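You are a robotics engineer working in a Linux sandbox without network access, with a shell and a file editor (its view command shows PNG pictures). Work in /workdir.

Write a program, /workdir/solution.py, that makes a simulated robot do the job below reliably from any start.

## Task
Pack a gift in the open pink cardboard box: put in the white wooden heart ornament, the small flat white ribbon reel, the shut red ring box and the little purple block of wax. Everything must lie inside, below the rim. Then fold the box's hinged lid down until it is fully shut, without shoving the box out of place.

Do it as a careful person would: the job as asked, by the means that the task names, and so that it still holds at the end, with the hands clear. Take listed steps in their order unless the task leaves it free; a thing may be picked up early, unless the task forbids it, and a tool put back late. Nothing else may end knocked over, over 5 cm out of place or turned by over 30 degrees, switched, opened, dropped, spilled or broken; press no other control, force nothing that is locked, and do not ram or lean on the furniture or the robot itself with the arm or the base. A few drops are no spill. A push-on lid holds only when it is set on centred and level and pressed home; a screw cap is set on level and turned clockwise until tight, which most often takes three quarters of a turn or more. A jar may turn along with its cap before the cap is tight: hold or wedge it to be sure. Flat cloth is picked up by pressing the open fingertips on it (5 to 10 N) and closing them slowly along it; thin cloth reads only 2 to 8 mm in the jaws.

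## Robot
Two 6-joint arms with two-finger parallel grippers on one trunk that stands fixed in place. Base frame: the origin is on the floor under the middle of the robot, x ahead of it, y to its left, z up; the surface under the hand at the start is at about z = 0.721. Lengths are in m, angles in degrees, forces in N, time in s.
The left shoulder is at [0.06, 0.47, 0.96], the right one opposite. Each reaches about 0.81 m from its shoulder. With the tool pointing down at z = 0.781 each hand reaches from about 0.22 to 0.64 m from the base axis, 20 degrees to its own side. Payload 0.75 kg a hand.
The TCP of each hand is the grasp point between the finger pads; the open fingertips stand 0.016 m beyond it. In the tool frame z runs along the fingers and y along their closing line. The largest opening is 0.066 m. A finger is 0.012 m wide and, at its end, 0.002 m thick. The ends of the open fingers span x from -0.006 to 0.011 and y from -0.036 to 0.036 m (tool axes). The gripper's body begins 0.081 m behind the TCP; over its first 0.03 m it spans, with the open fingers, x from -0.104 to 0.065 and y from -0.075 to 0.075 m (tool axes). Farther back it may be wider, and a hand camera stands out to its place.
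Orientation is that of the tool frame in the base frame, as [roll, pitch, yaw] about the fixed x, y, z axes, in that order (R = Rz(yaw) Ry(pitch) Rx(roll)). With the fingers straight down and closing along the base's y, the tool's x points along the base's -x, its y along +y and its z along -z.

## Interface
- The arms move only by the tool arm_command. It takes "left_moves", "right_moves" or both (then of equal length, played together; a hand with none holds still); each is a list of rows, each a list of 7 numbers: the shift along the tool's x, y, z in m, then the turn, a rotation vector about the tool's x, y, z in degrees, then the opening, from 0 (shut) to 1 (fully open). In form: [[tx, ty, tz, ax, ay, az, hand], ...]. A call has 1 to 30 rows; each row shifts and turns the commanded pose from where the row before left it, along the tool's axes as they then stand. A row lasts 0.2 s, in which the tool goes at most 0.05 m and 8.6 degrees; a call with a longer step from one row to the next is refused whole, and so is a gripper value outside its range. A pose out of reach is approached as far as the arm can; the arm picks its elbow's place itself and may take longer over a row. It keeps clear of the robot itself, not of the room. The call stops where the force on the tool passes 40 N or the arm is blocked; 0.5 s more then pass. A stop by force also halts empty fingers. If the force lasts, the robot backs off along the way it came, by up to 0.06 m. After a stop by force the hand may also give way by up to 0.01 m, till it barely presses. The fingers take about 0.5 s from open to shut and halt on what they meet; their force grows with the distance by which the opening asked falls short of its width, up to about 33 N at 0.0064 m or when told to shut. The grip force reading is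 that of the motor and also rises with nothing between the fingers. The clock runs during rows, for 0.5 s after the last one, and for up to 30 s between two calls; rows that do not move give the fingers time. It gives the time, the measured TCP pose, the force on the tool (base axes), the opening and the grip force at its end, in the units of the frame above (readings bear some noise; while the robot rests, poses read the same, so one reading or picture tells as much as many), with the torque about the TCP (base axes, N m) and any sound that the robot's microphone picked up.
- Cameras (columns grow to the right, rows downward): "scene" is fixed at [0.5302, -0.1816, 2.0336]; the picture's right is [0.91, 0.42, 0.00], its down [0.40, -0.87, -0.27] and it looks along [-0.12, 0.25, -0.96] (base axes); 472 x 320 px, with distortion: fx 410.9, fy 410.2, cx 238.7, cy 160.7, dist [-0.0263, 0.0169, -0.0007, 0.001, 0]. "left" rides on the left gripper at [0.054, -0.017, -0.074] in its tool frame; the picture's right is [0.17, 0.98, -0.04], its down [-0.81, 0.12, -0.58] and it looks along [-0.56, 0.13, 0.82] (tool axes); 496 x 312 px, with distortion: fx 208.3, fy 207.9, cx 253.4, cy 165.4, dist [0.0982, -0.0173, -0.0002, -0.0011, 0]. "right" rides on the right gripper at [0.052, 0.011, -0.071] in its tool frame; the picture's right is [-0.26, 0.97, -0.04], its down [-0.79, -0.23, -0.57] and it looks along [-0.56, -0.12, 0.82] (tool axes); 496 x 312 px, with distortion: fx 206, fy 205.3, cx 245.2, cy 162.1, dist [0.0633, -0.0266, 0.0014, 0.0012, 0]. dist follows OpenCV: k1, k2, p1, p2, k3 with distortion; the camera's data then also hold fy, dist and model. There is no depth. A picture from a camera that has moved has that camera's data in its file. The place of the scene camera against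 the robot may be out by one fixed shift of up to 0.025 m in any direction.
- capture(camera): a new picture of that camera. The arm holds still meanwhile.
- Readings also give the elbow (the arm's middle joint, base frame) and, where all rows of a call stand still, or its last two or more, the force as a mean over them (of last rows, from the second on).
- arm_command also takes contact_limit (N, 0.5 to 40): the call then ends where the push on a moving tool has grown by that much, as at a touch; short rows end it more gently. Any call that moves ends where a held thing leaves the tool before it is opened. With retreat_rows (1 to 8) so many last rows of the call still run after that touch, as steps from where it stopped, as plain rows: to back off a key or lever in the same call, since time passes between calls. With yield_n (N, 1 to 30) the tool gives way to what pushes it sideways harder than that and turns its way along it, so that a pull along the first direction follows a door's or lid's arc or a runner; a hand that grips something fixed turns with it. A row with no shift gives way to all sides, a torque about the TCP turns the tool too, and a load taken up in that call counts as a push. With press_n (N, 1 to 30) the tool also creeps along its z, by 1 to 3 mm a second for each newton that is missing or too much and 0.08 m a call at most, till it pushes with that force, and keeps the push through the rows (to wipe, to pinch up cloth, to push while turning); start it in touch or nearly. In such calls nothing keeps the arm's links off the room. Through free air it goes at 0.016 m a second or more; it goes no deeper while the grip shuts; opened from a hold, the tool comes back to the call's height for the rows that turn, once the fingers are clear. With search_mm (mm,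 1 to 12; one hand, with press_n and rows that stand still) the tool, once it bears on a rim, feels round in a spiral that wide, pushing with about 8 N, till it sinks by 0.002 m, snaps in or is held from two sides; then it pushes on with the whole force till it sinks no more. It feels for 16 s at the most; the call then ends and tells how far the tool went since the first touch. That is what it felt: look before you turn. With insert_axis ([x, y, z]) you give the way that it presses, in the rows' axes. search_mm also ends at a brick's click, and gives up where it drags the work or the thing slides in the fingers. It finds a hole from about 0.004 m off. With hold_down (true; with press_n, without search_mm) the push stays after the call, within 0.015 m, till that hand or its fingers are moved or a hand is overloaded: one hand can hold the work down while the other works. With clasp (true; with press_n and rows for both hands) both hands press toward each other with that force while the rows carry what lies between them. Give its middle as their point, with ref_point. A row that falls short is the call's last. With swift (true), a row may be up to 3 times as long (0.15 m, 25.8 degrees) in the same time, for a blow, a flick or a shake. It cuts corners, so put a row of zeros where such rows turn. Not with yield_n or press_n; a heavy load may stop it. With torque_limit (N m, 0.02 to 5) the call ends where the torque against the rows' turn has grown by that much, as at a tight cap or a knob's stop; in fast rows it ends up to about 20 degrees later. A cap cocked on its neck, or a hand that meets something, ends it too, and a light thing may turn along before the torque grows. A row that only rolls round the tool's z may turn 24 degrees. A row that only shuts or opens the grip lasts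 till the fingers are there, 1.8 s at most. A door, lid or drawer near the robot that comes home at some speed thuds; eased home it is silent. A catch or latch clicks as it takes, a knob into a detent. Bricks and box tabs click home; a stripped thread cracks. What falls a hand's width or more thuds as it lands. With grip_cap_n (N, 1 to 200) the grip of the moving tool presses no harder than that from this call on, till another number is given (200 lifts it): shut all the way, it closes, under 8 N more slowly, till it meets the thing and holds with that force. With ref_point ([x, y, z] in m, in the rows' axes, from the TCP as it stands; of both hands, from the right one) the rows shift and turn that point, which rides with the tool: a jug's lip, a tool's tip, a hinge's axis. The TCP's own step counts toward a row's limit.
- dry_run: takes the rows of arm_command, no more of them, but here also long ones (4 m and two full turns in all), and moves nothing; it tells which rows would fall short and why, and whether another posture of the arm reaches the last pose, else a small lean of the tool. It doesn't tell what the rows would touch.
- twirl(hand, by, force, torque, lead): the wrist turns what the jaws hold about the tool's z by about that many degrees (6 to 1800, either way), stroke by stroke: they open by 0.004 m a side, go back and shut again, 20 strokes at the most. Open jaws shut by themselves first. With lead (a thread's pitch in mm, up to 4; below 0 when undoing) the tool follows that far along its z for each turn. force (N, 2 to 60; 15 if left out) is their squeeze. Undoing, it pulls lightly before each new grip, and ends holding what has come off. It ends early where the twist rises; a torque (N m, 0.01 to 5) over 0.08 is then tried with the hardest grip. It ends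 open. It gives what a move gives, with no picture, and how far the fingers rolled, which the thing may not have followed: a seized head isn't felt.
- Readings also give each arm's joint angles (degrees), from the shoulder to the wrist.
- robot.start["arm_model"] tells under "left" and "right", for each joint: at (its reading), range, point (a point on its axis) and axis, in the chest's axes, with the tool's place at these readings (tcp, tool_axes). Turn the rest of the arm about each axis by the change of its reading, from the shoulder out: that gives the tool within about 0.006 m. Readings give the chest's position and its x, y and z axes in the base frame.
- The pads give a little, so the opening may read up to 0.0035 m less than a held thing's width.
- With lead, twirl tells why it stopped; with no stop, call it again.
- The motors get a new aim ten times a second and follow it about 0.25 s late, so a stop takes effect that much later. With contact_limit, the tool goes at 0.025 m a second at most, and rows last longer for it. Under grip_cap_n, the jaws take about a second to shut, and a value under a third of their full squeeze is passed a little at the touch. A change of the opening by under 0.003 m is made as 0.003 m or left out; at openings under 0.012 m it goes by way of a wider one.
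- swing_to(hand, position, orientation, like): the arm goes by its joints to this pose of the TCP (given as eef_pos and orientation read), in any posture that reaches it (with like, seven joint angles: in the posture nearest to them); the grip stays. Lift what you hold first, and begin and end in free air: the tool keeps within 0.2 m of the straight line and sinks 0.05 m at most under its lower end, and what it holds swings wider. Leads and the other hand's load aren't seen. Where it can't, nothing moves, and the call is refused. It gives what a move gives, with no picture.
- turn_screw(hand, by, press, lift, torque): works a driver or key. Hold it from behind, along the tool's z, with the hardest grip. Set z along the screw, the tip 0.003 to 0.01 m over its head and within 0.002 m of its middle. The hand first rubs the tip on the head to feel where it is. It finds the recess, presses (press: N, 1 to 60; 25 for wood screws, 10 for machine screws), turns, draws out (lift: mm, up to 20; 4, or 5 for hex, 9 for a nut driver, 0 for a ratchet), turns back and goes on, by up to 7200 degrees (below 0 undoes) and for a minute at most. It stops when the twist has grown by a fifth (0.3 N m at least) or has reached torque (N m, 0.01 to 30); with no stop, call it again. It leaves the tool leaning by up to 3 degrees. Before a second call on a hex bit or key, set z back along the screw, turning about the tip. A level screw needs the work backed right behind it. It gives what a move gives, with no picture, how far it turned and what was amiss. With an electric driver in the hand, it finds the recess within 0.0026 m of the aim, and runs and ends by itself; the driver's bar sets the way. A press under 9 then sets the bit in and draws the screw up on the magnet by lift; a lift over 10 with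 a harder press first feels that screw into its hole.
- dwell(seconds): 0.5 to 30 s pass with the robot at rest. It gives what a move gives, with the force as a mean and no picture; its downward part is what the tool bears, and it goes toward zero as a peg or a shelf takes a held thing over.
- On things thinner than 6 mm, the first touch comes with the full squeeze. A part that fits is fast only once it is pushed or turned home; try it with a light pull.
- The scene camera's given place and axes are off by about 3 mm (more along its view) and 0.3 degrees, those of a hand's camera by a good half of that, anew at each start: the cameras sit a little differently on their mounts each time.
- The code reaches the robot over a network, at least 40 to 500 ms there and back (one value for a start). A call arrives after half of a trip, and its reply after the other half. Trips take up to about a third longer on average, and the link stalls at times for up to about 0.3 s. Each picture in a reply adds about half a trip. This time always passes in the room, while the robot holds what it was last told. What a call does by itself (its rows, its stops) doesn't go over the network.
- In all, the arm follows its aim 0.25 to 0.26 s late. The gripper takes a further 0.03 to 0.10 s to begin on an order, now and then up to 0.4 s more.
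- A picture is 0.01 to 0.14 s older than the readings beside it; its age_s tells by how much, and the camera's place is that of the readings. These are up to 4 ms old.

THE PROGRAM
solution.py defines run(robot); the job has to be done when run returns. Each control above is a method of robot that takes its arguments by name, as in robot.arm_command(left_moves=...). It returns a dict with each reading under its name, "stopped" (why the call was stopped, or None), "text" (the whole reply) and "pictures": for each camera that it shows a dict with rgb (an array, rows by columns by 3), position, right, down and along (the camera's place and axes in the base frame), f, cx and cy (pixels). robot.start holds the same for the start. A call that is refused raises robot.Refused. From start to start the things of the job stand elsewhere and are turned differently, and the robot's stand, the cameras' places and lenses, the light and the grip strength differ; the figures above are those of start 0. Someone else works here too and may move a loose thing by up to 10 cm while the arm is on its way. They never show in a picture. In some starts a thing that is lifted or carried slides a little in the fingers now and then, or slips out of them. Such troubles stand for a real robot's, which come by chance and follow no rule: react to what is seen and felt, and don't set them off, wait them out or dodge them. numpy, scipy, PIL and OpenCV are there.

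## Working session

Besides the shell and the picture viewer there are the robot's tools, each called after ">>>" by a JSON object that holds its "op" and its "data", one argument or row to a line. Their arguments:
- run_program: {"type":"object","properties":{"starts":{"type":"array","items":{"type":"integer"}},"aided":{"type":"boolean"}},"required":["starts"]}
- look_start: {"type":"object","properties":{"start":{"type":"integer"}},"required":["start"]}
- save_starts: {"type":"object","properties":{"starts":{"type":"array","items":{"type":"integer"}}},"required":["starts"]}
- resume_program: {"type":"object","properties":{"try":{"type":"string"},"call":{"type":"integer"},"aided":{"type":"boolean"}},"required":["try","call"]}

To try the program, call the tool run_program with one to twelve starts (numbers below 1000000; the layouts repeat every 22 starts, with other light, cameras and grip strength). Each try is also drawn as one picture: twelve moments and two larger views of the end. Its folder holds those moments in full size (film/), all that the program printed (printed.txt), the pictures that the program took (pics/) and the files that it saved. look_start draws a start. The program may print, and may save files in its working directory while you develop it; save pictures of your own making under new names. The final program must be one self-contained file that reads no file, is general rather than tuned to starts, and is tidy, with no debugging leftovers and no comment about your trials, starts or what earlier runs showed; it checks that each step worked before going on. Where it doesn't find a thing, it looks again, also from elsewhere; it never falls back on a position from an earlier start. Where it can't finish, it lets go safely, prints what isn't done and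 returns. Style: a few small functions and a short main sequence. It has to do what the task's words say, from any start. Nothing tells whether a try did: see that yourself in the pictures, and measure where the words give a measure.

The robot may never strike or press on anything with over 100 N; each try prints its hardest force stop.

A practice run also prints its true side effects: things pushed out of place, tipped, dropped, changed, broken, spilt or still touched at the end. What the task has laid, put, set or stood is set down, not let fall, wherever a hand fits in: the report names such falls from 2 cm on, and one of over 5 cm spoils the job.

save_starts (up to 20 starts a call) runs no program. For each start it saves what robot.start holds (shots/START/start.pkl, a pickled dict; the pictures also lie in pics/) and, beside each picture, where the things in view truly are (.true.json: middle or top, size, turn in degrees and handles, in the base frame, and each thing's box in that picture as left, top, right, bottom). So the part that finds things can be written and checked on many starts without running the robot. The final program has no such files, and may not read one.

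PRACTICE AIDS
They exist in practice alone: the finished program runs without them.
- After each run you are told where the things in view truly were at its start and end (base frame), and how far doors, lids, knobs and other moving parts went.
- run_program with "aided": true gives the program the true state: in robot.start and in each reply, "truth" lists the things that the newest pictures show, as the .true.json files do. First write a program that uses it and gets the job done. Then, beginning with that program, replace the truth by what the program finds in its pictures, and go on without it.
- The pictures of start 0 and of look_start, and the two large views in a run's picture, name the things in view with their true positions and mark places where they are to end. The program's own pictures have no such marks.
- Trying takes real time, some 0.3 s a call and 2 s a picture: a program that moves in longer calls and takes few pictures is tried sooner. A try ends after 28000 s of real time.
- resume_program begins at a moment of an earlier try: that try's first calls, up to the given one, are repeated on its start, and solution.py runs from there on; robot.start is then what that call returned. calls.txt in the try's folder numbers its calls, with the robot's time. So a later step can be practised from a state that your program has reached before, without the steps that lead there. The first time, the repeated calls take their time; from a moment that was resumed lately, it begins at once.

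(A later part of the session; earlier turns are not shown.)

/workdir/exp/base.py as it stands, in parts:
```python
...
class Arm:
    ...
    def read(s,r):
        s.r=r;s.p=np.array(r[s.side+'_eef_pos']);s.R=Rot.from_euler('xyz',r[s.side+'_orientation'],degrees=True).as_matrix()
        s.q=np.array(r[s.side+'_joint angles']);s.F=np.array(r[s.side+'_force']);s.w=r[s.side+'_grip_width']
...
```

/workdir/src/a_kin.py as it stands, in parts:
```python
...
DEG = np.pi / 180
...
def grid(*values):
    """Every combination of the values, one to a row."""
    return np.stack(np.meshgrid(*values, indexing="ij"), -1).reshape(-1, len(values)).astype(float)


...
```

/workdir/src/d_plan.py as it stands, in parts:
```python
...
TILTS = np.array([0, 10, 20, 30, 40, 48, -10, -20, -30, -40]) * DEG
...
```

```bash
cd /workdir; ls; wc -l src/*; md5sum solution.py /tmp/final_v2.py; cat tools/final.sh; cat src/d_plan.py
```

```text
dev
exp
pics
runs
shots
solution.py
src
start0
tools
view
  117 src/a_kin.py
  228 src/b_world.py
  437 src/c_see.py
  281 src/d_plan.py
  104 src/e_path.py
  206 src/f_arm.py
  342 src/g_task.py
 1715 total
a070eb4981d67797c767a866e4533863  solution.py
a070eb4981d67797c767a866e4533863  /tmp/final_v2.py
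#!/bin/bash
cd /workdir; cat src/[a-z]_*.py | grep -v '^ *DEBUG(' > solution.py; python3 -c "import solution"; rm -rf __pycache__; grep -c DEBUG solution.py; wc -l solution.py
# ---------------------------------------------------------------- planning

LIMITS = np.array([(-120, -90, 25, -115, 14, -168), (120, 68.5, 165, 115, 121, 168)]) * DEG
SOFTNESS = np.array([5, 1, 7, 12, 5, 5]) * DEG
HOME = {side: np.array([sign * 5, -30, 92, 0, 108, 0]) * DEG for side, sign in (("left", 1), ("right", -1))}
DOWN = np.diag([-1.0, 1.0, -1.0])
PAD = np.array([0.004, 0.0, 0.016])
RISE, LET_GO, POINT, RELAY = 0.125, 0.012, 0.0005, 1.0
TILTS = np.array([0, 10, 20, 30, 40, 48, -10, -20, -30, -40]) * DEG
Stop = namedtuple("Stop", "cost index pose away")
Placing = namedtuple("Placing", "cost side tilt grasp spot pick")
Transfer = namedtuple("Transfer", "cost side lie grasp pick place")


def opening_for(lie, play=0.022):
    return min(FULL, lie.grip + play)


def hand_spheres(side, opening, load=()):
    """Rows of x, y, z, radius in the tool frame; the fingers and the points of the load come first."""
    finger = ((0.004, 0.001, 0.011, 0.006), (0.004, 0.004, -0.002, 0.009), (0.004, 0.007, -0.018, 0.012),
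              (0.004, 0.01, -0.036, 0.017), (-0.008, 0.014, -0.058, 0.017), (0.016, 0.014, -0.058, 0.017))
    camera = -0.015 if side == "left" else 0.015
    rows = [(*point, POINT) for point in load]
    rows += [(x, sign * (opening / 2 + y), z, r) for x, y, z, r in finger for sign in (-1, 1)]
    rows += [(x, y, -0.094, 0.014) for x in (-0.013, 0.013) for y in np.linspace(-0.063, 0.063, 6)]
    rows += [(0.052, camera, -0.074, 0.016), (0.038, camera, -0.09, 0.014), (-0.055, 0, -0.115, 0.025), (-0.085, 0, -0.115, 0.03)]
    return np.array(rows + [(0, 0, z, 0.038) for z in (-0.125, -0.16, -0.2)])


def load_points(lie, grasp):
    """A few points of a held gift's outline and underside, in the tool frame."""
    points = EDGES[lie.name].middle
    _, first = np.unique(np.floor(points / 0.024 + 0.5), axis=0, return_index=True)
    under = apply(np.linalg.inv(lie.frame), 0.018 * grid(range(-2, 3), range(-2, 3), [0]))
    under = under[np.min([distance(under, (np.eye(4), *np.array(block))) for block in BLOCKS[lie.name]], 0) < 0.004]
    return apply(np.linalg.inv(grasp), np.vstack([points[first], extremes(lie), under]))


def arm_spheres(side, q, spheres):
    T, bend = forward(side, q), elbow(side, q)[..., None, :]
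    wrist = (T[..., :3, 3] - HAND * T[..., :3, 2])[..., None, :]
    links = [bend + (wrist - bend) * np.linspace(0, 0.85, 6)[:, None], bend + (SHOULDER[side] - bend) * 0.3]
    return np.concatenate([apply(T, spheres[:, :3])] + links, -2), np.r_[spheres[:, 3], np.full(7, 0.04)]


def touching(gap, scale):
    """A cost that is near 0 with room to spare, 1 at a touch and far more beyond it."""
    return np.exp(-gap / scale) + 20 * (gap < 0.001)


def slack(name, radii):
    """How far the hand's spheres may nudge a packed gift; the points of its load may not."""
    return {"reel": 0.005, "ring box": 0.003, "wax": 0.005}.get(name, 0) * (radii > POINT)


def hazard(world, centres, radii, without=(), wide=False):
    """The cost of how near sets of spheres come to the table, the robot's stand, the known bodies and the clutter.
    A wide berth also keeps out of the box."""
    above, scale = centres[..., 2] - world.table, 0.012 if wide else 0.005
    gap = np.minimum(above + 0.03 * (radii < 0.0125), distance(centres, STAND))
    for name in set(world.known) - set(without):
        give = slack(name, radii) * (name in world.packed)
        for block in [SOLIDS[name][0][[0, -1]]] if wide and name == "box" else BLOCKS[name]:
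            gap = np.minimum(gap, distance(centres, (world.pose(name), *np.array(block))) + give)
    room = world.room[(*cell(centres), np.clip(np.rint(above / CELL).astype(int), 0, LEVELS - 1))]
    return touching((gap - radii).min(-1), scale) + 0.5 * np.exp(-(room - radii).min(-1) / (scale + 0.007))


def strain(q):
    """The cost of postures near the joints' limits."""
    margin = np.minimum(q - LIMITS[0], LIMITS[1] - q) / SOFTNESS
    cost = 0.4 * np.exp(-np.maximum(margin, 0)).sum(-1) + 0.01 * (q[..., 3] ** 2 + q[..., 5] ** 2)
    return np.where(margin.min(-1) > 0, cost, np.inf)


def pose_costs(world, side, poses, spheres, without=(), extra=0.0, wide=False):
    q = inverse(side, poses)
    cost = strain(q) + extra
    cost[cost < 5] += chunked(lambda part: hazard(world, *arm_spheres(side, part, spheres), without, wide), q[cost < 5], 500)
    return cost


def best_stop(world, side, poses, spheres, without, extra, lift=0.0, taken=()):
    """The safest of many low tool poses, with a straight way up from it that follows a first lift, stays over the table
    and sweeps the points that are taken along into nothing."""
    cost, best = pose_costs(world, side, poses, spheres, without, extra), Stop(np.inf, 0, None, None)
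    for part in np.array_split(np.argsort(cost), len(cost) // 60 + 1)[:20]:
        if cost[part[0]] + 0.1 > min(best.cost, 5):
            break
        ways = UP + (-poses[part, :3, 2] - UP)[:, None] * np.array([0, 0.5, 1])[:, None]
        ways *= RISE / ways[..., 2:]
        rises = lift * UP + ways[:, :, None] * np.linspace(0.1, 1, 7)[:, None]
        line = shifted(poses[part, None, None], rises)
        along = pose_costs(world, side, line, spheres, without)
        if len(taken):
            sweep = hazard(world, taken + rises[..., None, :], np.full(len(taken), POINT), without)
            along += np.maximum(sweep - sweep[:, :1], 0)
        overhang = np.exp(-np.maximum(world.inland(line[:, :, -1, :3, 3]), 0) / 0.06)
        total = cost[part, None] + 0.5 * along.max(2) + 0.3 * (along[..., -1] + overhang) + np.array([0, 0.01, 0.02])
        i, way = np.unravel_index(np.argmin(total), total.shape)
        if total[i, way] < best.cost:
            best = Stop(total[i, way], part[i], poses[part[i]], ways[i, way])
    return best


def grasps(lie, tilt, lean=0.0):
    """Tool poses in a gift's own frame: tilted about the closing line, and leant out of the faces' plane."""
    R, depth = turn(0, lean) @ turn(1, -tilt) @ DOWN, (0.005 - 0.0055 * abs(np.sin(tilt))) / np.cos(tilt)
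    return np.linalg.inv(lie.frame) @ np.array(lie.holds) @ frame(R, R @ (depth * UP - PAD))


def tilt_cost(tilt):
    return 0.15 * tilt ** 2


def snag_cost(lie, options):
    """The cost of how near the open fingers come to the gift itself in each of these grasps."""
    points, hulls = apply(options, EDGES["fingers"].middle), [ConvexHull(corners).equations for corners in SOLIDS[lie.name]]
    gap = np.min([(points @ faces[:, :3].T + faces[:, 3]).max(-1) for faces in hulls], (0, 2))
    return touching(gap - 0.002, 0.0008)


def best_pick(world, side, lie, tilt):
    leans = np.array([0, -10, 10, -20, 20] if lie is LIES["heart"][0] else [0]) * DEG
    options = np.concatenate([grasps(lie, tilt, lean) for lean in leans])
    extra = np.repeat(8 * leans ** 2, len(lie.holds)) + tilt_cost(tilt) + snag_cost(lie, options)
    gift = rigid(world.pose(lie.name))
    stop = best_stop(world, side, gift @ options, hand_spheres(side, opening_for(lie)), [lie.name], extra,
                     taken=load_points(lie, np.linalg.inv(gift)))
    return stop, grasps(lie, tilt)[stop.index % len(lie.holds)]


def sag(lie):
    """How far a gift may slide down in the fingers and still be held."""
    return lie.height - lie.holds[0][2, 3]


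def carrying(side, lie, grasp, slid=0.0):
    return hand_spheres(side, opening_for(lie, LET_GO), load_points(lie, shifted(grasp, slid * lie.frame[2, :3])))


def box_spots(world, lie):
    """Poses for a gift in the box, some a little over its floor, with the cost of that."""
    drops = (0,) if lie.height > 1.2 * lie.grip else (0, 0.007, 0.014)
    x, y, yaw, drop = grid(np.linspace(-0.12, 0.12, 21), np.linspace(-0.06, 0.06, 11), np.arange(24) * 15 * DEG, drops).T
    local = frame(turn(2, yaw), np.c_[x, y, CARD + drop]) @ lie.frame
    fits = (np.abs(apply(local, extremes(lie))[..., :2]) < np.array([LENGTH, WIDTH]) / 2 - CARD - 0.007).all((1, 2))
    return rigid(world.pose("box")) @ local[fits], 2000 * drop[fits] ** 2


def placings(world, lie, relay):
    """The cheapest ways to have a gift in either hand and set it in the box, spread over the box's floor."""
    spots, extra = box_spots(world, lie)
    found = []
    for side in SHOULDER:
        for tilt in TILTS:
            pick, grasp = best_pick(world, side, lie, tilt)
            getting = min(pick.cost, relay + tilt_cost(tilt) + 0.3 * (tilt < 0))
            if getting < 4:
                cost = pose_costs(world, side, spots @ grasp, carrying(side, lie, grasp), [lie.name], extra + getting)
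                found += [Placing(cost[i], side, tilt, grasp, spots[i], pick if getting == pick.cost else None)
                          for i in np.argsort(cost)[:400] if cost[i] < 10]
    kinds = {}
    for p in sorted(found, key=lambda p: p.cost):
        heading = np.arctan2(*(p.spot @ p.grasp)[:2, 1]) % np.pi
        kinds.setdefault((*np.rint(p.spot[:2, 3] / 0.012), p.side, int(heading / (np.pi / 6))), p)
    return list(kinds.values())[:300]


def crowding(name, placed, later, placings):
    """For each way to place a gift and each way to place a later one: how much the first is in the way."""
    spheres = {}
    for p in placings:
        spheres.setdefault((p.side, p.tilt), carrying(p.side, later, p.grasp))
    points = np.array([apply(p.spot @ p.grasp, spheres[p.side, p.tilt][:, :3]) for p in placings])
    radii = spheres[p.side, p.tilt][:, 3] - slack(name, spheres[p.side, p.tilt][:, 3])
    gap = [np.min([distance(points, (p.spot, *np.array(block))) - radii for block in BLOCKS[name]], (0, 2)) for p in placed]
    return touching(np.array(gap), 0.005)


def best_placings(world, lies, relay):
    """How to place the first of these gifts so that there is room for the others, too: one way to a grip, the best first."""
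    world, options, chosen, total = copy(world), [], np.zeros((1, 0), int), np.zeros(1)
    for k, lie in enumerate(lies):
        ways = placings(world, lie, 3 * RELAY if lie.name in world.stuck else RELAY if k else relay)
        if not ways:
            break
        options.append(ways)
        world.forget(lie.name)
        cost = total[:, None] + [p.cost for p in ways]
        for j in range(k):
            cost = cost + crowding(lies[j].name, options[j], lie, ways)[chosen[:, j]]
        before, way = np.unravel_index(np.argsort(cost, None)[:8000], cost.shape)
        chosen, total = np.c_[chosen[before], way], cost[before, way]
    grips = {}
    for way in (options[0][i] for i in chosen[:, :1].ravel()):
        grips.setdefault((way.side, way.tilt), way)
    return list(grips.values())


def table_spots(world, lie):
    """Poses for a gift on free table, with the cost of being near its edge, other things or litter."""
    xy = grid(np.arange(0.2, 0.8, 0.02), np.arange(-0.4, 0.4, 0.02))
    points = np.c_[xy, np.full(len(xy), world.table + 0.01)]
    free = np.min([world.inland(xy), world.room[(*cell(xy), 1)]] +
                  [distance(points, block) for block in world.blocks([lie.name])], 0) - SIZE[lie.name][0] / 2
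    keep = (free > 0.012) & ~world.in_box(points)
    spots = frame(turn(2, np.arange(24) * 15 * DEG), points[keep, None] - 0.01 * UP) @ lie.frame
    return spots.reshape(-1, 4, 4), np.repeat((0.5 * np.exp(-free / 0.02) + world.litter[cell(xy)])[keep], 24)


def relay_spots(world, lie, side, tilt):
    """Poses on free table from which this arm could take a gift at this tilt, and what that would cost."""
    spots, extra = table_spots(world, lie)
    options = grasps(lie, tilt)[:None if lie.period else 1]
    spheres = hand_spheres(side, opening_for(lie))
    cost = pose_costs(world, side, spots[:, None] @ options, spheres, [lie.name], snag_cost(lie, options)).min(1)
    return spots, extra + (cost if lie.period else np.repeat(cost.reshape(-1, 24).min(1), 24))


def transfer(world, lie, way):
    """A move of a gift toward this placing: into the box, or to where the placing arm can take it."""
    if way.pick is not None:
        nudges = RNG.normal(size=(200, 3)) * (0.003, 0.003, 4 * DEG) * (np.arange(200) > 0)[:, None]
        spots = frame(turn(2, nudges[:, 2]) @ way.spot[:3, :3], way.spot[:3, 3] + nudges * (1, 1, 0))
        extra, choices = 15 * norm(nudges[:, :2]), [(way.side, way.pick, way.grasp)]
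    else:
        spots, extra = relay_spots(world, lie, way.side, way.tilt)
        choices = [(side, *best_pick(world, side, lie, tilt)) for side in SHOULDER for tilt in TILTS]
    best = None
    for side, pick, grasp in sorted(choices, key=lambda choice: choice[1].cost):
        if len(spots) and pick.cost < (best.cost if best else 10):
            place = best_stop(world, side, spots @ grasp, carrying(side, lie, grasp), [lie.name], extra, sag(lie))
            if pick.cost + place.cost < (best.cost if best else 10):
                best = Transfer(pick.cost + place.cost, side, lie, grasp, pick, place)
    return best


def plan_transfer(world, names, relay):
    """The next move of the first of these gifts, or None if there is no safe one."""
    lies, plans = [world.handling(name) for name in names], []
    for way in best_placings(world, lies, relay):
        plans += filter(None, [transfer(world, lies[0], way)])
        if plans and plans[-1].cost < 1.5:
            break
    return min(plans, key=lambda plan: plan.cost, default=None)


def pick_cost(world, name):
    return min(best_pick(world, side, world.handling(name), tilt)[0].cost for side in SHOULDER for tilt in TILTS)


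def drag_ways(world, name):
    """Straight ways along which a gift could slide to free table, each with the cost of that and of gripping it there."""
    lie, moved = world.lie[name], world.with_lid(world.lid)
    spots, extra = (part[::24] for part in table_spots(world, lie))
    shifts = (spots[:, :3, 3] - lie.frame[:3, 3] - world.spot(name)) * (1, 1, 0)
    ways, outline = np.linspace(shifts / 6, shifts, 11, axis=1), load_points(lie, np.linalg.inv(world.pose(name)))
    cost = extra + 3 * norm(shifts) + hazard(world, outline + ways[:, :, None], np.full(len(outline), POINT), [name]).max(1)
    for i in np.argsort(cost)[:60]:
        moved.x[SLOT[name][:3]] = world.spot(name) + shifts[i]
        yield ways[i], cost[i] + pick_cost(moved, name)


def plan_drag(world, name):
    """How to slide a gift, under the shut fingertips, to where it can be gripped, or None if there is no safe way."""
    tilt, heading = grid(TILTS, np.arange(24) * 15 * DEG).T
    R, lie, plans = turn(2, heading) @ turn(1, -tilt) @ DOWN, world.lie[name], []
    poses = frame(R, np.r_[world.spot(name)[:2], world.table + lie.height] - R @ PAD)
    for way, cost in drag_ways(world, name):
        for side in SHOULDER:
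            spheres = hand_spheres(side, 0)
            extra = pose_costs(world, side, shifted(poses[:, None], way[::2]), spheres, [name], cost).max(1)
            start = best_stop(world, side, poses, spheres, [name], extra + tilt_cost(tilt))
            if start.cost < 5:
                end = best_stop(world, side, shifted(start.pose, way[-1:]), spheres, [name], start.cost)
                plans += [Transfer(end.cost, side, lie, None, start, end)] * int(end.cost < 5)
    return min(plans, key=lambda plan: plan.cost, default=None)
```

```bash
cd /workdir; cat src/g_task.py
```

```text
# ---------------------------------------------------------------- finding the things

ENOUGH = {"box": 1, "heart": 3.5, "reel": 4, "ring box": 5, "wax": 1.5}
SWING = np.arange(0, 110, 1.5) * DEG


def glances(crew):
    """Views of the table from the hands, which stay higher than the open lid."""
    for side in SHOULDER:
        arm = crew.arm(side)
        for waist in (30, 60):
            arm.follow(np.linspace(arm.q, np.r_[-np.sign(SHOULDER[side][1]) * waist * DEG, HOME[side][1:4], 80 * DEG, 0], 40))
            yield arm.camera.view()
        arm.follow(np.linspace(arm.q, HOME[side], 40))


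def guess_box(world, views):
    """Enter the box as the first view that shows it has it. The pink in all views tells which end has the lid."""
    for view in views:
        guesses = []
        for lid, yaw in grid((94, 98, 102, 105), range(0, 360, 90)) * DEG:
            guess = world.with_lid(lid)
            find = search(guess, [view], LIES["box"][0], near(np.r_[0, 0, yaw], np.inf, 50 * DEG))
            if find.score > ENOUGH["box"]:
                guess.put(find.lie, find.spot, ROUGHLY)
                guesses.append((find.score + 2 * sum(lid_evidence(guess, other, [lid])[0] for other in views), lid, find))
                DEBUG("guess", lid / DEG, find.spot, find.score, guesses[-1][0])
        if guesses:
            _, lid, find = max(guesses, key=lambda guess: guess[0])
            world.reset("lid", lid, DOUBT["lid"])
            world.put(find.lie, find.spot, ROUGHLY)
            return view
    raise Trouble("the box is not to be seen")


def find_box(crew):
    """Find the box, and in the same view the brightly coloured gifts, which help to tell where the cameras are."""
    world, view = crew.world, crew.overview()
    if "box" in world.known:
        box_moved(world, view)
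        for part in ("box", "scene camera"):
            world.loosen(part, np.array(DOUBT[part]) / 2)
    else:
        view = guess_box(world, [view, *glances(crew)])
    for name in {"ring box", "wax"} - set(world.known):
        locate(world, [view], name, 0.5)
    observe(world, view)
    world.loosen("lid", DOUBT["lid"])
    return view


def survey(crew):
    """Find the box, the table's edges, the clutter and the gifts that are not yet packed. Look closer if one is missing."""
    world = crew.world
    for name in set(GIFTS) - set(world.packed):
        world.forget(name)
    views = [find_box(crew)]
    map_table(world, views)
    top = grid(np.arange(0.22, 0.8, 0.03), np.arange(-0.5, 0.5, 0.03), [world.table + 0.015])
    top = top[world.inland(top) > 0]
    points = np.r_[top, apply(world.pose("box"), SOLIDS["box"][0])]
    worth = np.ones(len(points))
    for reach in (0.45, 0.33):
        for side in SHOULDER:
            for share in (0.1, 0.02, 0.02, 0.02):
                worth[len(top):] = share * worth[:len(top)].sum()
                views.append(crew.arm(side).look_at(points, worth, reach)[0])
        for view in views:
            observe(copy(world), view)
        world.reset("lid", SWING[np.argmax(sum(lid_evidence(world, view, SWING) for view in views))], [2 * DEG])
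        DEBUG("lid is at", world.lid / DEG)
        if world.lid < 80 * DEG:
            raise Trouble("the lid does not stand open")
        map_table(world, views)
        for name in [name for name in reversed(GIFTS) if name not in world.packed]:
            world.forget(name)
            if not locate(world, views, name, ENOUGH[name]) and reach < 0.4 and name in world.misplaced:
                locate(world, views, name, ENOUGH[name] / 3, world.in_box)
        if set(GIFTS) <= set(world.known):
            break
    map_clutter(world, views)


def watch_box(crew):
    if box_moved(crew.world, crew.overview()):
        raise Trouble("the box has moved")


def check(crew, arm, name, doubt):
    """Look at a body from where the hand is, and make sure that it and the box are still in their places.
    A place is not doubted twice, for a survey has borne it out in between."""
    watch_box(crew)
    crew.world.loosen(name, doubt)
    spot, (view, matches) = crew.world.spot(name)[:2], arm.look()
    match = matches.get(name, 1) if name in GIFTS and norm(spot - crew.doubted) > 0.008 else 1
    if match < MATCH[name] or match < 0.55 and strayed(crew.world, view, name, 0.05):
        crew.doubted = spot
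        raise Trouble(f"the {name} is not where it was")


def inspect(world, arm, name):
    """See that a gift lies as it was set down, or else how it has come to lie.
    In the box a small one may lean on another, or be hidden by it."""
    points, views = apply(world.pose(name), CORE[name]), []
    worth = np.ones(len(points))
    for _ in range(3):
        view, matches = arm.look_at(points, worth, 0.27, [name])
        if matches.get(name, 0) > 0.68:
            return
        views.append(view)
    if locate(world, views, name, 1, near(world.spot(name), 0.08)):
        return
    hidden = any(distance(points, block).min() < 0.005 for block in world.blocks(["box", "lid", name]))
    missing = not hidden and max(colour_share(world, view, name) for view in views) < 0.25
    if missing or name == "heart" or name not in world.packed:
        world.forget(name)
        world.misplace(name)
        raise Trouble(f"the {name} is not where it was set down")


# ---------------------------------------------------------------- packing

# The cost of a grip that is too cramped, and how far below a gift's top the fingertips are sent, at middle reach, to bear on it.
CRAMPED, BEAR = 1.2, 0.012


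def pick(crew, arm, plan):
    """Take a gift, aiming by a look from above it and another from close by, and lift it."""
    world, lie, stop = crew.world, plan.lie, plan.pick
    hold, hover = np.linalg.inv(rigid(world.pose(lie.name))) @ stop.pose, shifted(stop.pose, stop.away)
    clear = (world.table + world.lie[lie.name].height + 0.035 - stop.pose[2, 3]) / RISE
    arm.travel(inverse(arm.side, hover))
    check(crew, arm, lie.name, [0.004, 0.004, 3 * DEG])
    arm.exit, arm.opening = hover, opening_for(lie)
    arm.line(shifted(rigid(world.pose(lie.name)) @ hold, clear * stop.away))
    check(crew, arm, lie.name, [0.001, 0.001, DEG])
    goal, within = rigid(world.pose(lie.name)) @ hold, 0.001 + lie.holds[0][2, 3] / 15
    arm.settle(shifted(goal, (clear - 0.1) * stop.away), 0.7 * within)
    if arm.settle(goal, within) > within + 0.005:
        arm.upset = True
        raise Trouble(f"the fingers do not get down to the {lie.name}")
    DEBUG("at grip", (arm.pose - goal)[:3, 3] * 1e3)
    arm.fingers(0, SQUEEZE[lie.name])
    DEBUG("grip", lie.name, arm.width, arm.reply[arm.side + "_grasp_force"])
    if abs(arm.width - lie.grip) > 0.007:
        arm.fingers(opening_for(lie))
        raise Trouble(f"the fingers missed the {lie.name}")
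    arm.held, arm.grasp = lie, plan.grasp
    world.forget(lie.name)
    del world.misplaced[lie.name]
    arm.back_out()


def place(crew, arm, stop):
    """Set the held gift down, aiming by a look at the box, and see how it lies."""
    world, lie = crew.world, arm.held
    relative, lift = np.linalg.inv(rigid(world.pose("box"))) @ stop.pose, sag(lie) * UP
    watch_box(crew)
    arm.travel(inverse(arm.side, shifted(stop.pose, lift + stop.away)))
    check(crew, arm, "box", [0.001, 0.001, 0.3 * DEG])
    goal = rigid(world.pose("box")) @ relative
    arm.exit = shifted(goal, lift + stop.away)
    arm.settle(shifted(goal, lift + 0.92 * stop.away), 0.002)
    arm.line(shifted(goal, lift + 0.05 * stop.away))
    arm.lower(goal, sag(lie) + 0.05 * RISE)
    DEBUG("at place", (arm.pose - goal)[:3, 3] * 1e3, arm.width)
    T = arm.pose @ np.linalg.inv(lie.frame @ arm.grasp)
    if T[2, 3] - world.table > sag(lie) + 0.02:
        raise Trouble(f"the {lie.name} does not get down to its place")
    arm.held = None
    arm.fingers(opening_for(lie, LET_GO))
    world.put(lie, np.r_[T[:2, 3], np.arctan2(T[1, 0], T[0, 0])], NEARLY)
    arm.back_out()
    arm.opening = FULL
    world.loosen("box", [0.002, 0.002, 0.7 * DEG])
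    inspect(world, arm, lie.name)


def drag(crew, name):
    """Slide a low gift out of a place where it is hard to grip, and see how it lies."""
    world, cost = crew.world, pick_cost(crew.world, name)
    plan = world.lie[name].height < 0.04 and cost > CRAMPED and plan_drag(world, name)
    if not plan or plan.cost > cost:
        return
    arm, start, end = crew.arm(plan.side), plan.pick, plan.place
    shift = (end.pose - start.pose)[:3, 3]
    DEBUG("drag", name, plan.side, plan.cost, shift, np.arccos(-start.pose[2, 2]) / DEG)
    arm.travel(inverse(arm.side, shifted(start.pose, start.away)))
    check(crew, arm, name, [0.004, 0.004, 3 * DEG])
    arm.fingers(0)
    arm.exit, arm.upset = shifted(start.pose, start.away), True
    arm.settle(shifted(start.pose, 0.1 * start.away), 0.002)
    below = -BEAR * leverage(arm.side, arm.q)[1] ** 2 * UP
    way = np.r_[np.linspace(0.1 * start.away, below, 30), np.linspace(below, below + shift, 60)]
    arm.follow(np.r_[[arm.q], inverse(arm.side, shifted(start.pose, way))], 0.2)
    DEBUG("dragged", (arm.pose - end.pose)[:3, 3] * 1e3, arm.reply[arm.side + "_force"])
    world.put(plan.lie, world.spot(name) + shift, NEARLY)
    arm.exit = shifted(end.pose, end.away)
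    arm.park()
    inspect(world, arm, name)


def unpacked(world):
    """The gifts that are outside the box, or lie in it in a way that reaches up to its rim."""
    return [name for name in GIFTS if name not in world.packed or world.lie[name].height > HEIGHT - 2 * CARD]


def pack(crew, name):
    """Move a gift to its place in the box, by way of the table where no one grip serves for both taking and placing it."""
    world = crew.world
    if name in world.packed and name in world.misplaced:
        inspect(world, crew.nearest("box"), name)
    if name in world.known and name not in world.packed:
        drag(crew, name)
    for relays in range(1, 4):
        waiting = [gift for gift in GIFTS if gift in world.known and gift in {*unpacked(world), *world.misplaced}]
        waiting.sort(key=lambda gift: (gift != name, gift not in world.packed))
        plan = name in waiting and plan_transfer(world, waiting, RELAY * relays)
        if not plan:
            break
        world.misplaced -= Counter([name])
        DEBUG("plan", name, plan.side, plan.pick.cost, plan.place.cost, np.arccos(-(plan.lie.frame @ plan.grasp)[2, 2]) / DEG)
        arm = crew.arm(plan.side)
        pick(crew, arm, plan)
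        place(crew, arm, plan.place)
    if name in world.known:
        del world.misplaced[name]


def pack_gifts(crew):
    """Pack what can be packed, and see that it lies in the box. Room is to be made for a gift that stays stuck."""
    world = crew.world
    survey(crew)
    for name in sorted(GIFTS, key=lambda name: name not in world.packed):
        pack(crew, name)
    for name in world.packed:
        inspect(world, crew.nearest("box"), name)
    stuck, world.stuck = world.stuck, frozenset(unpacked(world)) & set(world.known)
    if any(pick_cost(world, name) < 3 * CRAMPED for name in stuck & world.stuck):
        world.misplace(*world.packed)
    if unpacked(world):
        raise Trouble("not packed: " + ", ".join(unpacked(world)))


# ---------------------------------------------------------------- shutting the lid

AJAR, SHUT = 7 * DEG, 1.2 * DEG


def gauge_lid(crew):
    """Measure the lid's angle by the scene camera and then from close by: roughly by its colour, finely by its edges."""
    world = crew.world
    score = -0.05 * abs(SWING - world.lid) / np.sqrt(world.cov[SLOT["lid"], SLOT["lid"]])
    for close in (False, True):
        corners = np.vstack([apply(world.pose(name), SOLIDS[name][0]) for name in ("box", "lid")])
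        view = crew.nearest("box").look_at(corners, np.ones(len(corners)), 0.35)[0] if close else crew.overview()
        for _ in range(2):
            seen = lid_evidence(world, view, SWING)
            world.reset("lid", SWING[np.argmax(score + seen)], [5 * DEG])
            if close or not box_moved(world, view):
                break
        DEBUG("gauge", world.lid / DEG)
        score += seen
        world.loosen("box", [0.002, 0.002, 0.7 * DEG] * (not close))
        observe(world, view)


def press(arm):
    """Push straight down, a little harder each time, until the catch has clicked. Tells whether it did."""
    for _ in range(20):
        clicked = "click" in arm.reply["text"]
        arm.send(shifted(arm.aim, np.outer((-0.001, -0.002), UP)))
        DEBUG("press", arm.pose[2, 3] * 1e3 - arm.world.table * 1e3, arm.reply[arm.side + "_force"])
        if clicked:
            return True
    return False


def push_lid(crew, end):
    """Push the lid toward this angle with the shut fingertips, and press it home if that is 0. Tells whether it clicked."""
    side, way, angles = plan_stroke(crew.world, end)
    DEBUG("stroke", side, way, angles[[0, -1]] / DEG)
    world, arm = crew.world.with_lid(crew.world.lid), crew.arm(side)
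    arm.fingers(0)
    arm.travel(inverse(side, on_lid(world, angles[0], way)))
    watch_box(crew)
    marks = np.linspace(angles[0], angles[-1], len(angles) // 4 + 2)
    for a, b in zip(marks, marks[1:]):
        arm.exit = on_lid(world, a, way)
        crew.world.reset("lid", b, [60 * DEG])
        arm.follow(np.r_[[arm.q], inverse(side, on_lid(world, np.linspace(a, b, 40), way))], 0.3)
        DEBUG("lid", b / DEG, (arm.pose - on_lid(world, b, way))[:3, 3] * 1e3, arm.reply[side + "_force"])
    clicked = angles[-1] == 0 and press(arm)
    arm.park()
    return clicked


def shut_lid(crew):
    clicked = False
    for _ in range(5):
        gauge_lid(crew)
        if crew.world.lid < (2 if clicked else 1) * SHUT:
            return
        clicked = push_lid(crew, AJAR if crew.world.lid > 3 * AJAR else 0)
    raise Trouble("the lid is not shut")


# ---------------------------------------------------------------- the job

def clear_hands(crew):
    """Set down on free table what a hand still holds, and take both arms out of the way."""
    for arm in crew.arms:
        arm.back_out()
        if arm.held:
            spots, extra = table_spots(crew.world, arm.held)
            extra += 0.5 * norm(spots[:, :2, 3] - arm.pose[:2, 3])
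            spheres = carrying(arm.side, arm.held, arm.grasp)
            place(crew, arm, best_stop(crew.world, arm.side, spots @ arm.grasp, spheres, (), extra, sag(arm.held)))
        arm.park()


def persist(crew, tries, *steps):
    """Take the steps, and start over after a trouble. Tells whether they were got through."""
    for _ in range(tries):
        try:
            for step in steps:
                step(crew)
            return True
        except (Trouble, crew.robot.Refused) as trouble:
            print("Trouble:", trouble)
    return False


def run(robot):
    crew = Crew(robot)
    for arm in crew.arms:
        arm.follow(np.linspace(arm.q, HOME[arm.side], 40))
    if not persist(crew, 14, clear_hands, pack_gifts):
        print("Not done: the lid is open, and these are not known to be packed:", ", ".join(unpacked(crew.world)) or "none")
    elif not persist(crew, 3, clear_hands, shut_lid):
        print("Not done: the gifts are packed, but the lid is not fully shut")
    persist(crew, 3, clear_hands)
```

```bash
cd /workdir; python3 - <<'E'
p='src/d_plan.py'; s=open(p).read()
old="    tilt, heading = grid(TILTS, np.arange(24) * 15 * DEG).T\n"
new="    tilt, heading = grid(TILTS[abs(TILTS) < 35 * DEG], np.arange(24) * 15 * DEG).T\n"
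assert s.count(old)==1
open(p,'w').write(s.replace(old,new))
E
cat src/a_kin.py src/b_world.py
```

```text
"""Pack four gifts in the pink box and fold its lid shut.

All places are in the base frame. Lengths are in m and angles in radians.
"""
from collections import Counter, namedtuple
from copy import copy
from functools import lru_cache

import cv2
import numpy as np
from scipy import ndimage
from scipy.spatial import ConvexHull
from scipy.spatial.transform import Rotation

DEG = np.pi / 180
UP = np.array([0.0, 0.0, 1.0])
RNG = np.random.default_rng(0)


class Trouble(Exception):
    """A step did not work out."""


# ---------------------------------------------------------------- geometry

def turn(axis, angle):
    """Rotation matrices about the x, y or z axis (0, 1, 2)."""
    angle = np.asarray(angle, float)
    j, k = (axis + 1) % 3, (axis + 2) % 3
    R = np.zeros(angle.shape + (3, 3))
    R[..., axis, axis] = 1
    R[..., j, j] = R[..., k, k] = np.cos(angle)
    R[..., k, j] = np.sin(angle)
    R[..., j, k] = -np.sin(angle)
    return R


def frame(R=np.eye(3), p=(0, 0, 0)):
    """4 x 4 poses from rotations and positions."""
    p = np.asarray(p, float)
    T = np.zeros(np.broadcast_shapes(R.shape[:-2], p.shape[:-1]) + (4, 4))
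    T[..., :3, :3], T[..., :3, 3], T[..., 3, 3] = R, p, 1
    return T


def shifted(T, offset):
    return frame(T[..., :3, :3], T[..., :3, 3] + offset)


def rigid(T):
    """A body's frame without its scale."""
    return frame(T[:3, :3] / norm(T[:3, 0]), T[:3, 3])


def apply(T, points):
    return points @ T[..., :3, :3].swapaxes(-1, -2) + T[..., None, :3, 3]


def grid(*values):
    """Every combination of the values, one to a row."""
    return np.stack(np.meshgrid(*values, indexing="ij"), -1).reshape(-1, len(values)).astype(float)


def norm(v):
    return np.linalg.norm(v, axis=-1)


def distance(points, block):
    """How far points lie from a cuboid, given by its frame and its lowest and highest corner."""
    T, low, high = block
    out = np.abs(apply(np.linalg.inv(T), points) - (low + high) / 2) - (high - low) / 2
    return np.sqrt(np.einsum("...i,...i", *[np.maximum(out, 0)] * 2))


def chunked(function, rows, size):
    """A function of many rows, worked out a few at a time to save memory."""
    return np.concatenate([function(part) for part in np.array_split(rows, len(rows) // size + 1)])


# ---------------------------------------------------------------- the arms' kinematics

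SHOULDER = {"left": np.array([0.06, 0.47, 0.96]), "right": np.array([0.06, -0.47, 0.96])}
UPPER_ARM, FOREARM, HAND, CRANK = np.hypot(0.3, 0.05955), 0.3, 0.1997, np.arctan2(0.05955, 0.3)
FLANGE, FULL = turn(1, 90 * DEG), 0.066
STAND = (np.eye(4), np.array([-0.3, -0.61, 0.76]), np.array([0.18, 0.61, 0.845]))


def forward(side, q):
    """The tool's pose for joint angles [waist, shoulder, elbow, roll, wrist, spin]."""
    fore = turn(2, q[..., 0]) @ turn(1, q[..., 1] + q[..., 2] - 90 * DEG)
    R = fore @ turn(0, q[..., 3]) @ turn(1, q[..., 4]) @ turn(0, q[..., 5]) @ FLANGE
    return frame(R, elbow(side, q) + FOREARM * fore[..., 0] + HAND * R[..., 2])


def elbow(side, q):
    return SHOULDER[side] + UPPER_ARM * (turn(2, q[..., 0]) @ turn(1, q[..., 1] + CRANK))[..., 2]


def inverse(side, T):
    """Joint angles for tool poses; a pose out of reach gives a straight elbow."""
    wrist = T[..., :3, 3] - HAND * T[..., :3, 2] - SHOULDER[side]
    d = norm(wrist)
    waist = np.arctan2(wrist[..., 1], wrist[..., 0])
    lift = np.arccos(np.clip((UPPER_ARM ** 2 + d ** 2 - FOREARM ** 2) / (2 * UPPER_ARM * d), -1, 1))
    bend = np.arccos(np.clip((d ** 2 - UPPER_ARM ** 2 - FOREARM ** 2) / (2 * UPPER_ARM * FOREARM), -1, 1))
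    shoulder = np.arccos(wrist[..., 2] / d) - lift - CRANK
    fore = turn(2, waist) @ turn(1, shoulder + bend + CRANK - 90 * DEG)
    M = fore.swapaxes(-1, -2) @ T[..., :3, :3] @ FLANGE.T
    return np.stack([waist, shoulder, bend + CRANK, np.arctan2(M[..., 1, 0], -M[..., 2, 0]),
                     np.arccos(np.clip(M[..., 0, 0], -1, 1)), np.arctan2(M[..., 0, 1], M[..., 0, 2])], -1)


def read_pose(reply, side):
    R = Rotation.from_euler("xyz", reply[side + "_orientation"], degrees=True).as_matrix()
    return frame(R, reply[side + "_eef_pos"])


# ---------------------------------------------------------------- the things and what is known of them

GIFTS = ("heart", "reel", "ring box", "wax")
SIZE = {"heart": np.array([0.094, 0.022, 0.083]), "reel": np.array([0.056, 0.056, 0.014]),
        "ring box": np.array([0.048, 0.048, 0.035]), "wax": np.array([0.024, 0.024, 0.014])}
LENGTH, WIDTH, HEIGHT, CARD, FLAP = 0.29, 0.18, 0.095, 0.003, 0.03
HINGE = np.array([-LENGTH / 2, 0, HEIGHT + 0.001])
Edges = namedtuple("Edges", "middle along one other clear")
Lie = namedtuple("Lie", "name frame height period grip holds")


def cuboid(low, high):
    return grid(*zip(low, high))


def rounded(size, corner, bevel):
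    """Corners of a block that stands on z = 0, with rounded upright edges and bevelled rims."""
    a = (np.arange(16) + 0.5) * np.pi / 8
    ray = np.c_[np.cos(a), np.sin(a)]
    layers = (bevel, 0), (0.3 * bevel, 0.3 * bevel), (0, bevel)
    return np.vstack([np.c_[np.sign(ray) * (size[:2] / 2 - corner) + ray * (corner - inset), np.full(16, z)]
                      for inset, rise in layers for z in (rise, size[2] - rise)])


def heart_solids():
    half = [(0, 66), (6, 75), (13, 81), (23, 83), (34, 80), (43, 71), (47, 58), (42, 42), (33, 28), (14, 8), (0, 8)]
    lobes = [np.array([(sign * x, y, z) for x, z in half for y in (-9.5, 9.5)]) / 1000 for sign in (-1, 1)]
    return lobes + [cuboid((-0.025, -0.011, 0), (0.025, 0.011, 0.008))]


def fingertips():
    """The last 36 mm of the fully open fingers, in the tool frame."""
    tip, root = grid((-0.001, 0.0094), (0.033, 0.0336), (0.016,)), grid((-0.0073, 0.017), (0.033, 0.0476), (-0.02,))
    return [np.vstack([tip, root]) * (1, sign, 1) for sign in (-1, 1)]


def clear_ways(point, hulls):
    """For each direction in a cube of 11 x 11 x 11, whether a ray from the point misses the convex hulls."""
    ways, clear = grid(*[range(-5, 6)] * 3), np.ones(11 ** 3, bool)
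    for faces in hulls:
        rate = ways @ faces[:, :3].T + 1e-9
        t = -(faces @ np.r_[point, 1] + 0.001) / rate
        clear &= np.where(rate < 0, t, 0).max(1) >= np.where(rate > 0, t, np.inf).min(1)
    return clear.reshape(11, 11, 11)


def edges_of(solids, step):
    """Short pieces of the edges of convex solids, each with the normals of its two faces and from where it shows."""
    rows, hulls = [], [ConvexHull(corners) for corners in solids]
    for hull in hulls:
        others = [h.equations for h in hulls if h is not hull]
        for (i, k), j in np.ndenumerate(hull.neighbors):
            one, other = hull.equations[[i, j], :3]
            if i < j and one @ other < 0.9999:
                a, b = hull.points[np.delete(hull.simplices[i], k)]
                n = int(np.ceil(norm(b - a) / step))
                along = (b - a) / n * np.sign(np.cross(one, other) @ (b - a))
                rows += [(p, along, one, other, clear_ways(p, others)) for p in a + np.outer((np.arange(n) + 0.5) / n, b - a)
                         if all(max(faces @ np.r_[p, 1]) > 1e-4 for faces in others)]
    return Edges(*map(np.array, zip(*rows)))


# Each body as cuboids (lowest and highest corner) for clearance, and as convex solids for its outline.
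# The ring box's top is a solid of its own, for it stands out better than its sides.
BLOCKS = {"box": [((-LENGTH / 2, y, 0), (LENGTH / 2, y + CARD, HEIGHT)) for y in (-WIDTH / 2, WIDTH / 2 - CARD)] +
                 [((x, -WIDTH / 2, 0), (x + CARD, WIDTH / 2, HEIGHT)) for x in (-LENGTH / 2, LENGTH / 2 - CARD)],
          "lid": [((0, -WIDTH / 2, 0), (LENGTH + CARD, WIDTH / 2, CARD)),
                  ((LENGTH, -WIDTH / 2, -FLAP), (LENGTH + CARD, WIDTH / 2, 0))],
          "heart": [((-0.046, -0.01, 0), (0.046, 0.01, 0.083))],
          "reel": [((-0.028, -0.015, 0), (0.028, 0.015, 0.014)), ((-0.015, -0.028, 0), (0.015, 0.028, 0.014))],
          "ring box": [((-0.024, -0.024, 0), (0.024, 0.024, 0.035))], "wax": [((-0.012, -0.012, 0), (0.012, 0.012, 0.014))]}
SOLIDS = {"box": [cuboid((-LENGTH / 2, -WIDTH / 2, 0), (LENGTH / 2, WIDTH / 2, HEIGHT))],
          "lid": [cuboid(*block) for block in BLOCKS["lid"]], "heart": heart_solids(),
          "ring box": [rounded(SIZE["ring box"], 0.006, 0.004),
                       rounded(np.array([0.046, 0.046, 0.0005]), 0.005, 0) + 0.0352 * UP],
          "reel": [rounded(SIZE["reel"], 0.028, 0)], "wax": [rounded(SIZE["wax"], 0.004, 0.003)], "fingers": fingertips()}
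EDGES = {name: edges_of(solids, {"box": 0.012, "lid": 0.012, "fingers": 0.004}.get(name, 0.008))
         for name, solids in SOLIDS.items()}


def lying(name, R, period, grip=0.0, *holds):
    """A way for a body to lie, turned by R. It looks the same after a turn by the period, and is gripped across this width.
    A hold gives the body's x and z between the fingers, their heading and from how many sides they come. Turns are in degrees."""
    corners = np.vstack(SOLIDS[name]) @ R.T
    low, high = corners.min(0), corners.max(0)
    T = frame(R, -np.r_[(low + high)[:2] / 2, low[2]])
    holds = [frame(turn(2, (heading + 360 * side / sides) * DEG), T[:3] @ (x, 0, z, 1))
             for x, z, heading, sides in holds for side in range(sides)]
    return Lie(name, T, high[2] - low[2], period * DEG, grip, holds)


def extremes(lie):
    """The corners of a gift that stand out farthest to the sides."""
    corners = np.vstack(SOLIDS[lie.name])
    return corners[np.unique(np.argmax(apply(lie.frame, corners) @ turn(2, np.arange(8) * np.pi / 4)[..., 0].T, 0))]


# The usual way comes first. A flat heart is held by its foot, which alone has parallel sides. One that has rolled onto a lobe,
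# or lies on top of another gift, has no holds of its own, for it is not set down like that.
LEVEL, TIPPED = np.eye(3), turn(0, 90 * DEG)
LIES = {name: [lying(name, *way) for way in ways] for name, ways in {
    "box": [(LEVEL, 360)],
    "heart": [(LEVEL, 180, 0.019, (0, 0.049, 0, 2)), (turn(2, 90 * DEG) @ turn(0, 91.4 * DEG), 360, 0.05, (0, 0.004, 0, 2)),
              (TIPPED @ TIPPED, 180, 0.022, (0, 0.006, 0, 2)), (turn(1, 66 * DEG), 360)],
    "reel": [(LEVEL, 0, 0.056, (0, 0.007, 0, 24)), (TIPPED, 180, 0.014, (0, 0.007, 0, 2))],
    "ring box": [(LEVEL, 90, 0.048, (0, 0.013, 0, 4)), (TIPPED, 180, 0.035, (0, 0.0175, 0, 2))],
    "wax": [(LEVEL, 90, 0.024, (0, 0.007, 0, 4)), (TIPPED, 180, 0.014, (0, 0.007, 0, 2))]}.items()}
LIES["heart"].append(LIES["heart"][1]._replace(frame=shifted(LIES["heart"][1].frame, 0.011 * UP), height=0.035, holds=[]))

# The unknowns, each with how far it may be off at first. A camera has a turn and a shift, an arm the offsets of
# its joints (their mean, and as they are now), and a body x, y, yaw and the log of its scale.
DOUBT = {"table": [0.006], "lid": [4 * DEG], "scene camera": [0.005] * 3 + [0.012] * 3,
         **{side + " camera": [0.003] * 3 + [0.0012] * 3 for side in SHOULDER},
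         **{side + " mean": np.array([1.2, 0.6, 0.6, 2.5, 1.6, 2.5]) * DEG for side in SHOULDER},
         **{side: np.array([0.12, 0.1, 0.15, 0.3, 0.3, 0.35]) * DEG for side in SHOULDER},
         **{name: [0.015, 0.015, 8 * DEG, 0.015] for name in ("box",) + GIFTS}}
ROUGHLY, NEARLY = [0.03, 0.03, 6 * DEG], [0.005, 0.005, 4 * DEG]
SLOT = {name: np.arange(end - len(doubt), end)
        for (name, doubt), end in zip(DOUBT.items(), np.cumsum([len(d) for d in DOUBT.values()]))}


CELL, CORNER, CELLS, LEVELS, TALLEST = 0.01, np.array([0.1, -0.75]), (95, 150), 41, 26


def cell(points):
    """Indices into the map of the table."""
    index = np.clip(np.rint((points[..., :2] - CORNER) / CELL).astype(int), 0, np.array(CELLS) - 1)
    return index[..., 0], index[..., 1]


class World:
    """The estimate of the things' places and of the cameras' and joints' errors, with its covariance."""

    def __init__(self):
        self.cov = np.diag(np.concatenate(list(DOUBT.values())) ** 2)
        self.x = np.zeros(len(self.cov))
        self.x[SLOT["table"]], self.x[SLOT["lid"]] = 0.721, 101 * DEG
        # Misplaced gifts may lie anyhow in the box, and are to be set down anew. For stuck ones no way into it was found.
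        self.known, self.packed, self.misplaced, self.stuck = [], [], Counter(), frozenset()
        self.lie = {name: lies[0] for name, lies in LIES.items()}
        # The distance to the nearest clutter, the share of the top that is not bare, and the table's corner: none mapped yet.
        self.room = np.broadcast_to(np.maximum(np.arange(LEVELS) - TALLEST, 0) * CELL, CELLS + (LEVELS,))
        self.litter, self.corner = np.ones(CELLS), frame(p=(-9, -9, 0))
        self.postures = {side: np.inf for side in SHOULDER}

    @property
    def table(self):
        return self.x[SLOT["table"][0]]

    @property
    def lid(self):
        return self.x[SLOT["lid"][0]]

    def with_lid(self, angle):
        """A copy in which the lid stands at this angle."""
        other = copy(self)
        other.x, other.cov = self.x.copy(), self.cov.copy()
        other.x[SLOT["lid"]] = angle
        return other

    def pose(self, name, x=None):
        """A body's frame, scaled to its size; x may hold many trial estimates."""
        x = self.x if x is None else x
        if name == "lid":
            return self.pose("box", x) @ frame(turn(1, -x[..., SLOT["lid"][0]]), HINGE)
        px, py, yaw, scale = np.moveaxis(x[..., SLOT[name]], -1, 0)
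        z = x[..., SLOT["table"][0]] + CARD * (name in self.packed)
        return frame(turn(2, yaw) * np.exp(scale)[..., None, None], np.stack([px, py, z], -1)) @ self.lie[name].frame

    def spot(self, name):
        """A body's x, y and yaw."""
        return self.x[SLOT[name][:3]]

    def handling(self, name):
        """The way of lying for which a gift is gripped, and in which it is set down."""
        return max((lie for lie in LIES[name] if lie.holds), key=lambda lie: lie.frame[2, :3] @ self.lie[name].frame[2, :3])

    def loosen(self, part, doubt):
        """Allow for a change of this size in the first few unknowns of a part."""
        slot = SLOT[part][:len(doubt)]
        self.cov[slot, slot] += np.square(doubt)

    def drift(self, side, q):
        """Allow for the change of an arm's offsets about their mean, now that it has come to this posture."""
        kept, now = np.exp(-0.02 - abs(q - self.postures[side]).max() / (90 * DEG)), SLOT[side]
        F = np.eye(len(self.x))
        F[now, now], F[now, SLOT[side + " mean"]] = kept, 1 - kept
        self.x, self.cov, self.postures = F @ self.x, F @ self.cov @ F.T, {**self.postures, side: q}
        self.loosen(side, DOUBT[side] * np.sqrt(1 - kept ** 2))

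    def reset(self, part, values, doubt):
        """Begin the estimate of the first few unknowns of a part anew."""
        slot = SLOT[part][:len(doubt)]
        self.x[slot], self.cov[slot, :], self.cov[:, slot] = values, 0, 0
        self.loosen(part, doubt)

    def put(self, lie, spot, doubt):
        """Take a body to lie in this way at this x, y, yaw now. What is packed goes along with the box."""
        name, before = lie.name, self.spot(lie.name)
        self.reset(name, spot, doubt)
        self.forget(name)
        self.known, self.lie = self.known + [name], {**self.lie, name: lie}
        if name == "box":
            self.known += ["lid"] * ("lid" not in self.known)
            for gift in self.packed:
                self.put(self.lie[gift], spot + turn(2, spot[2] - before[2]) @ (self.spot(gift) - before), NEARLY)
        elif self.in_box(spot[None])[0]:
            self.packed.append(name)

    def forget(self, name):
        self.known, self.packed = ([n for n in names if n != name] for names in (self.known, self.packed))

    def misplace(self, *names):
        """Allow three tries at taking each of these gifts up again, wherever it has come to lie."""
        self.misplaced |= Counter(3 * names)

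    def inland(self, points):
        """How far inside the table's edges these places lie."""
        return ((points[..., :2] - self.corner[:2, 3]) @ self.corner[:2, :2]).min(-1)

    def in_box(self, points):
        return (np.abs(apply(np.linalg.inv(self.pose("box")), points)[..., :2]) < (LENGTH / 2, WIDTH / 2)).all(-1)

    def blocks(self, without=(), x=None):
        """Every known body as cuboids: a frame, and the lowest and highest corner in it."""
        return [(self.pose(name, x), *np.array(block)) for name in self.known if name not in without for block in BLOCKS[name]]
```

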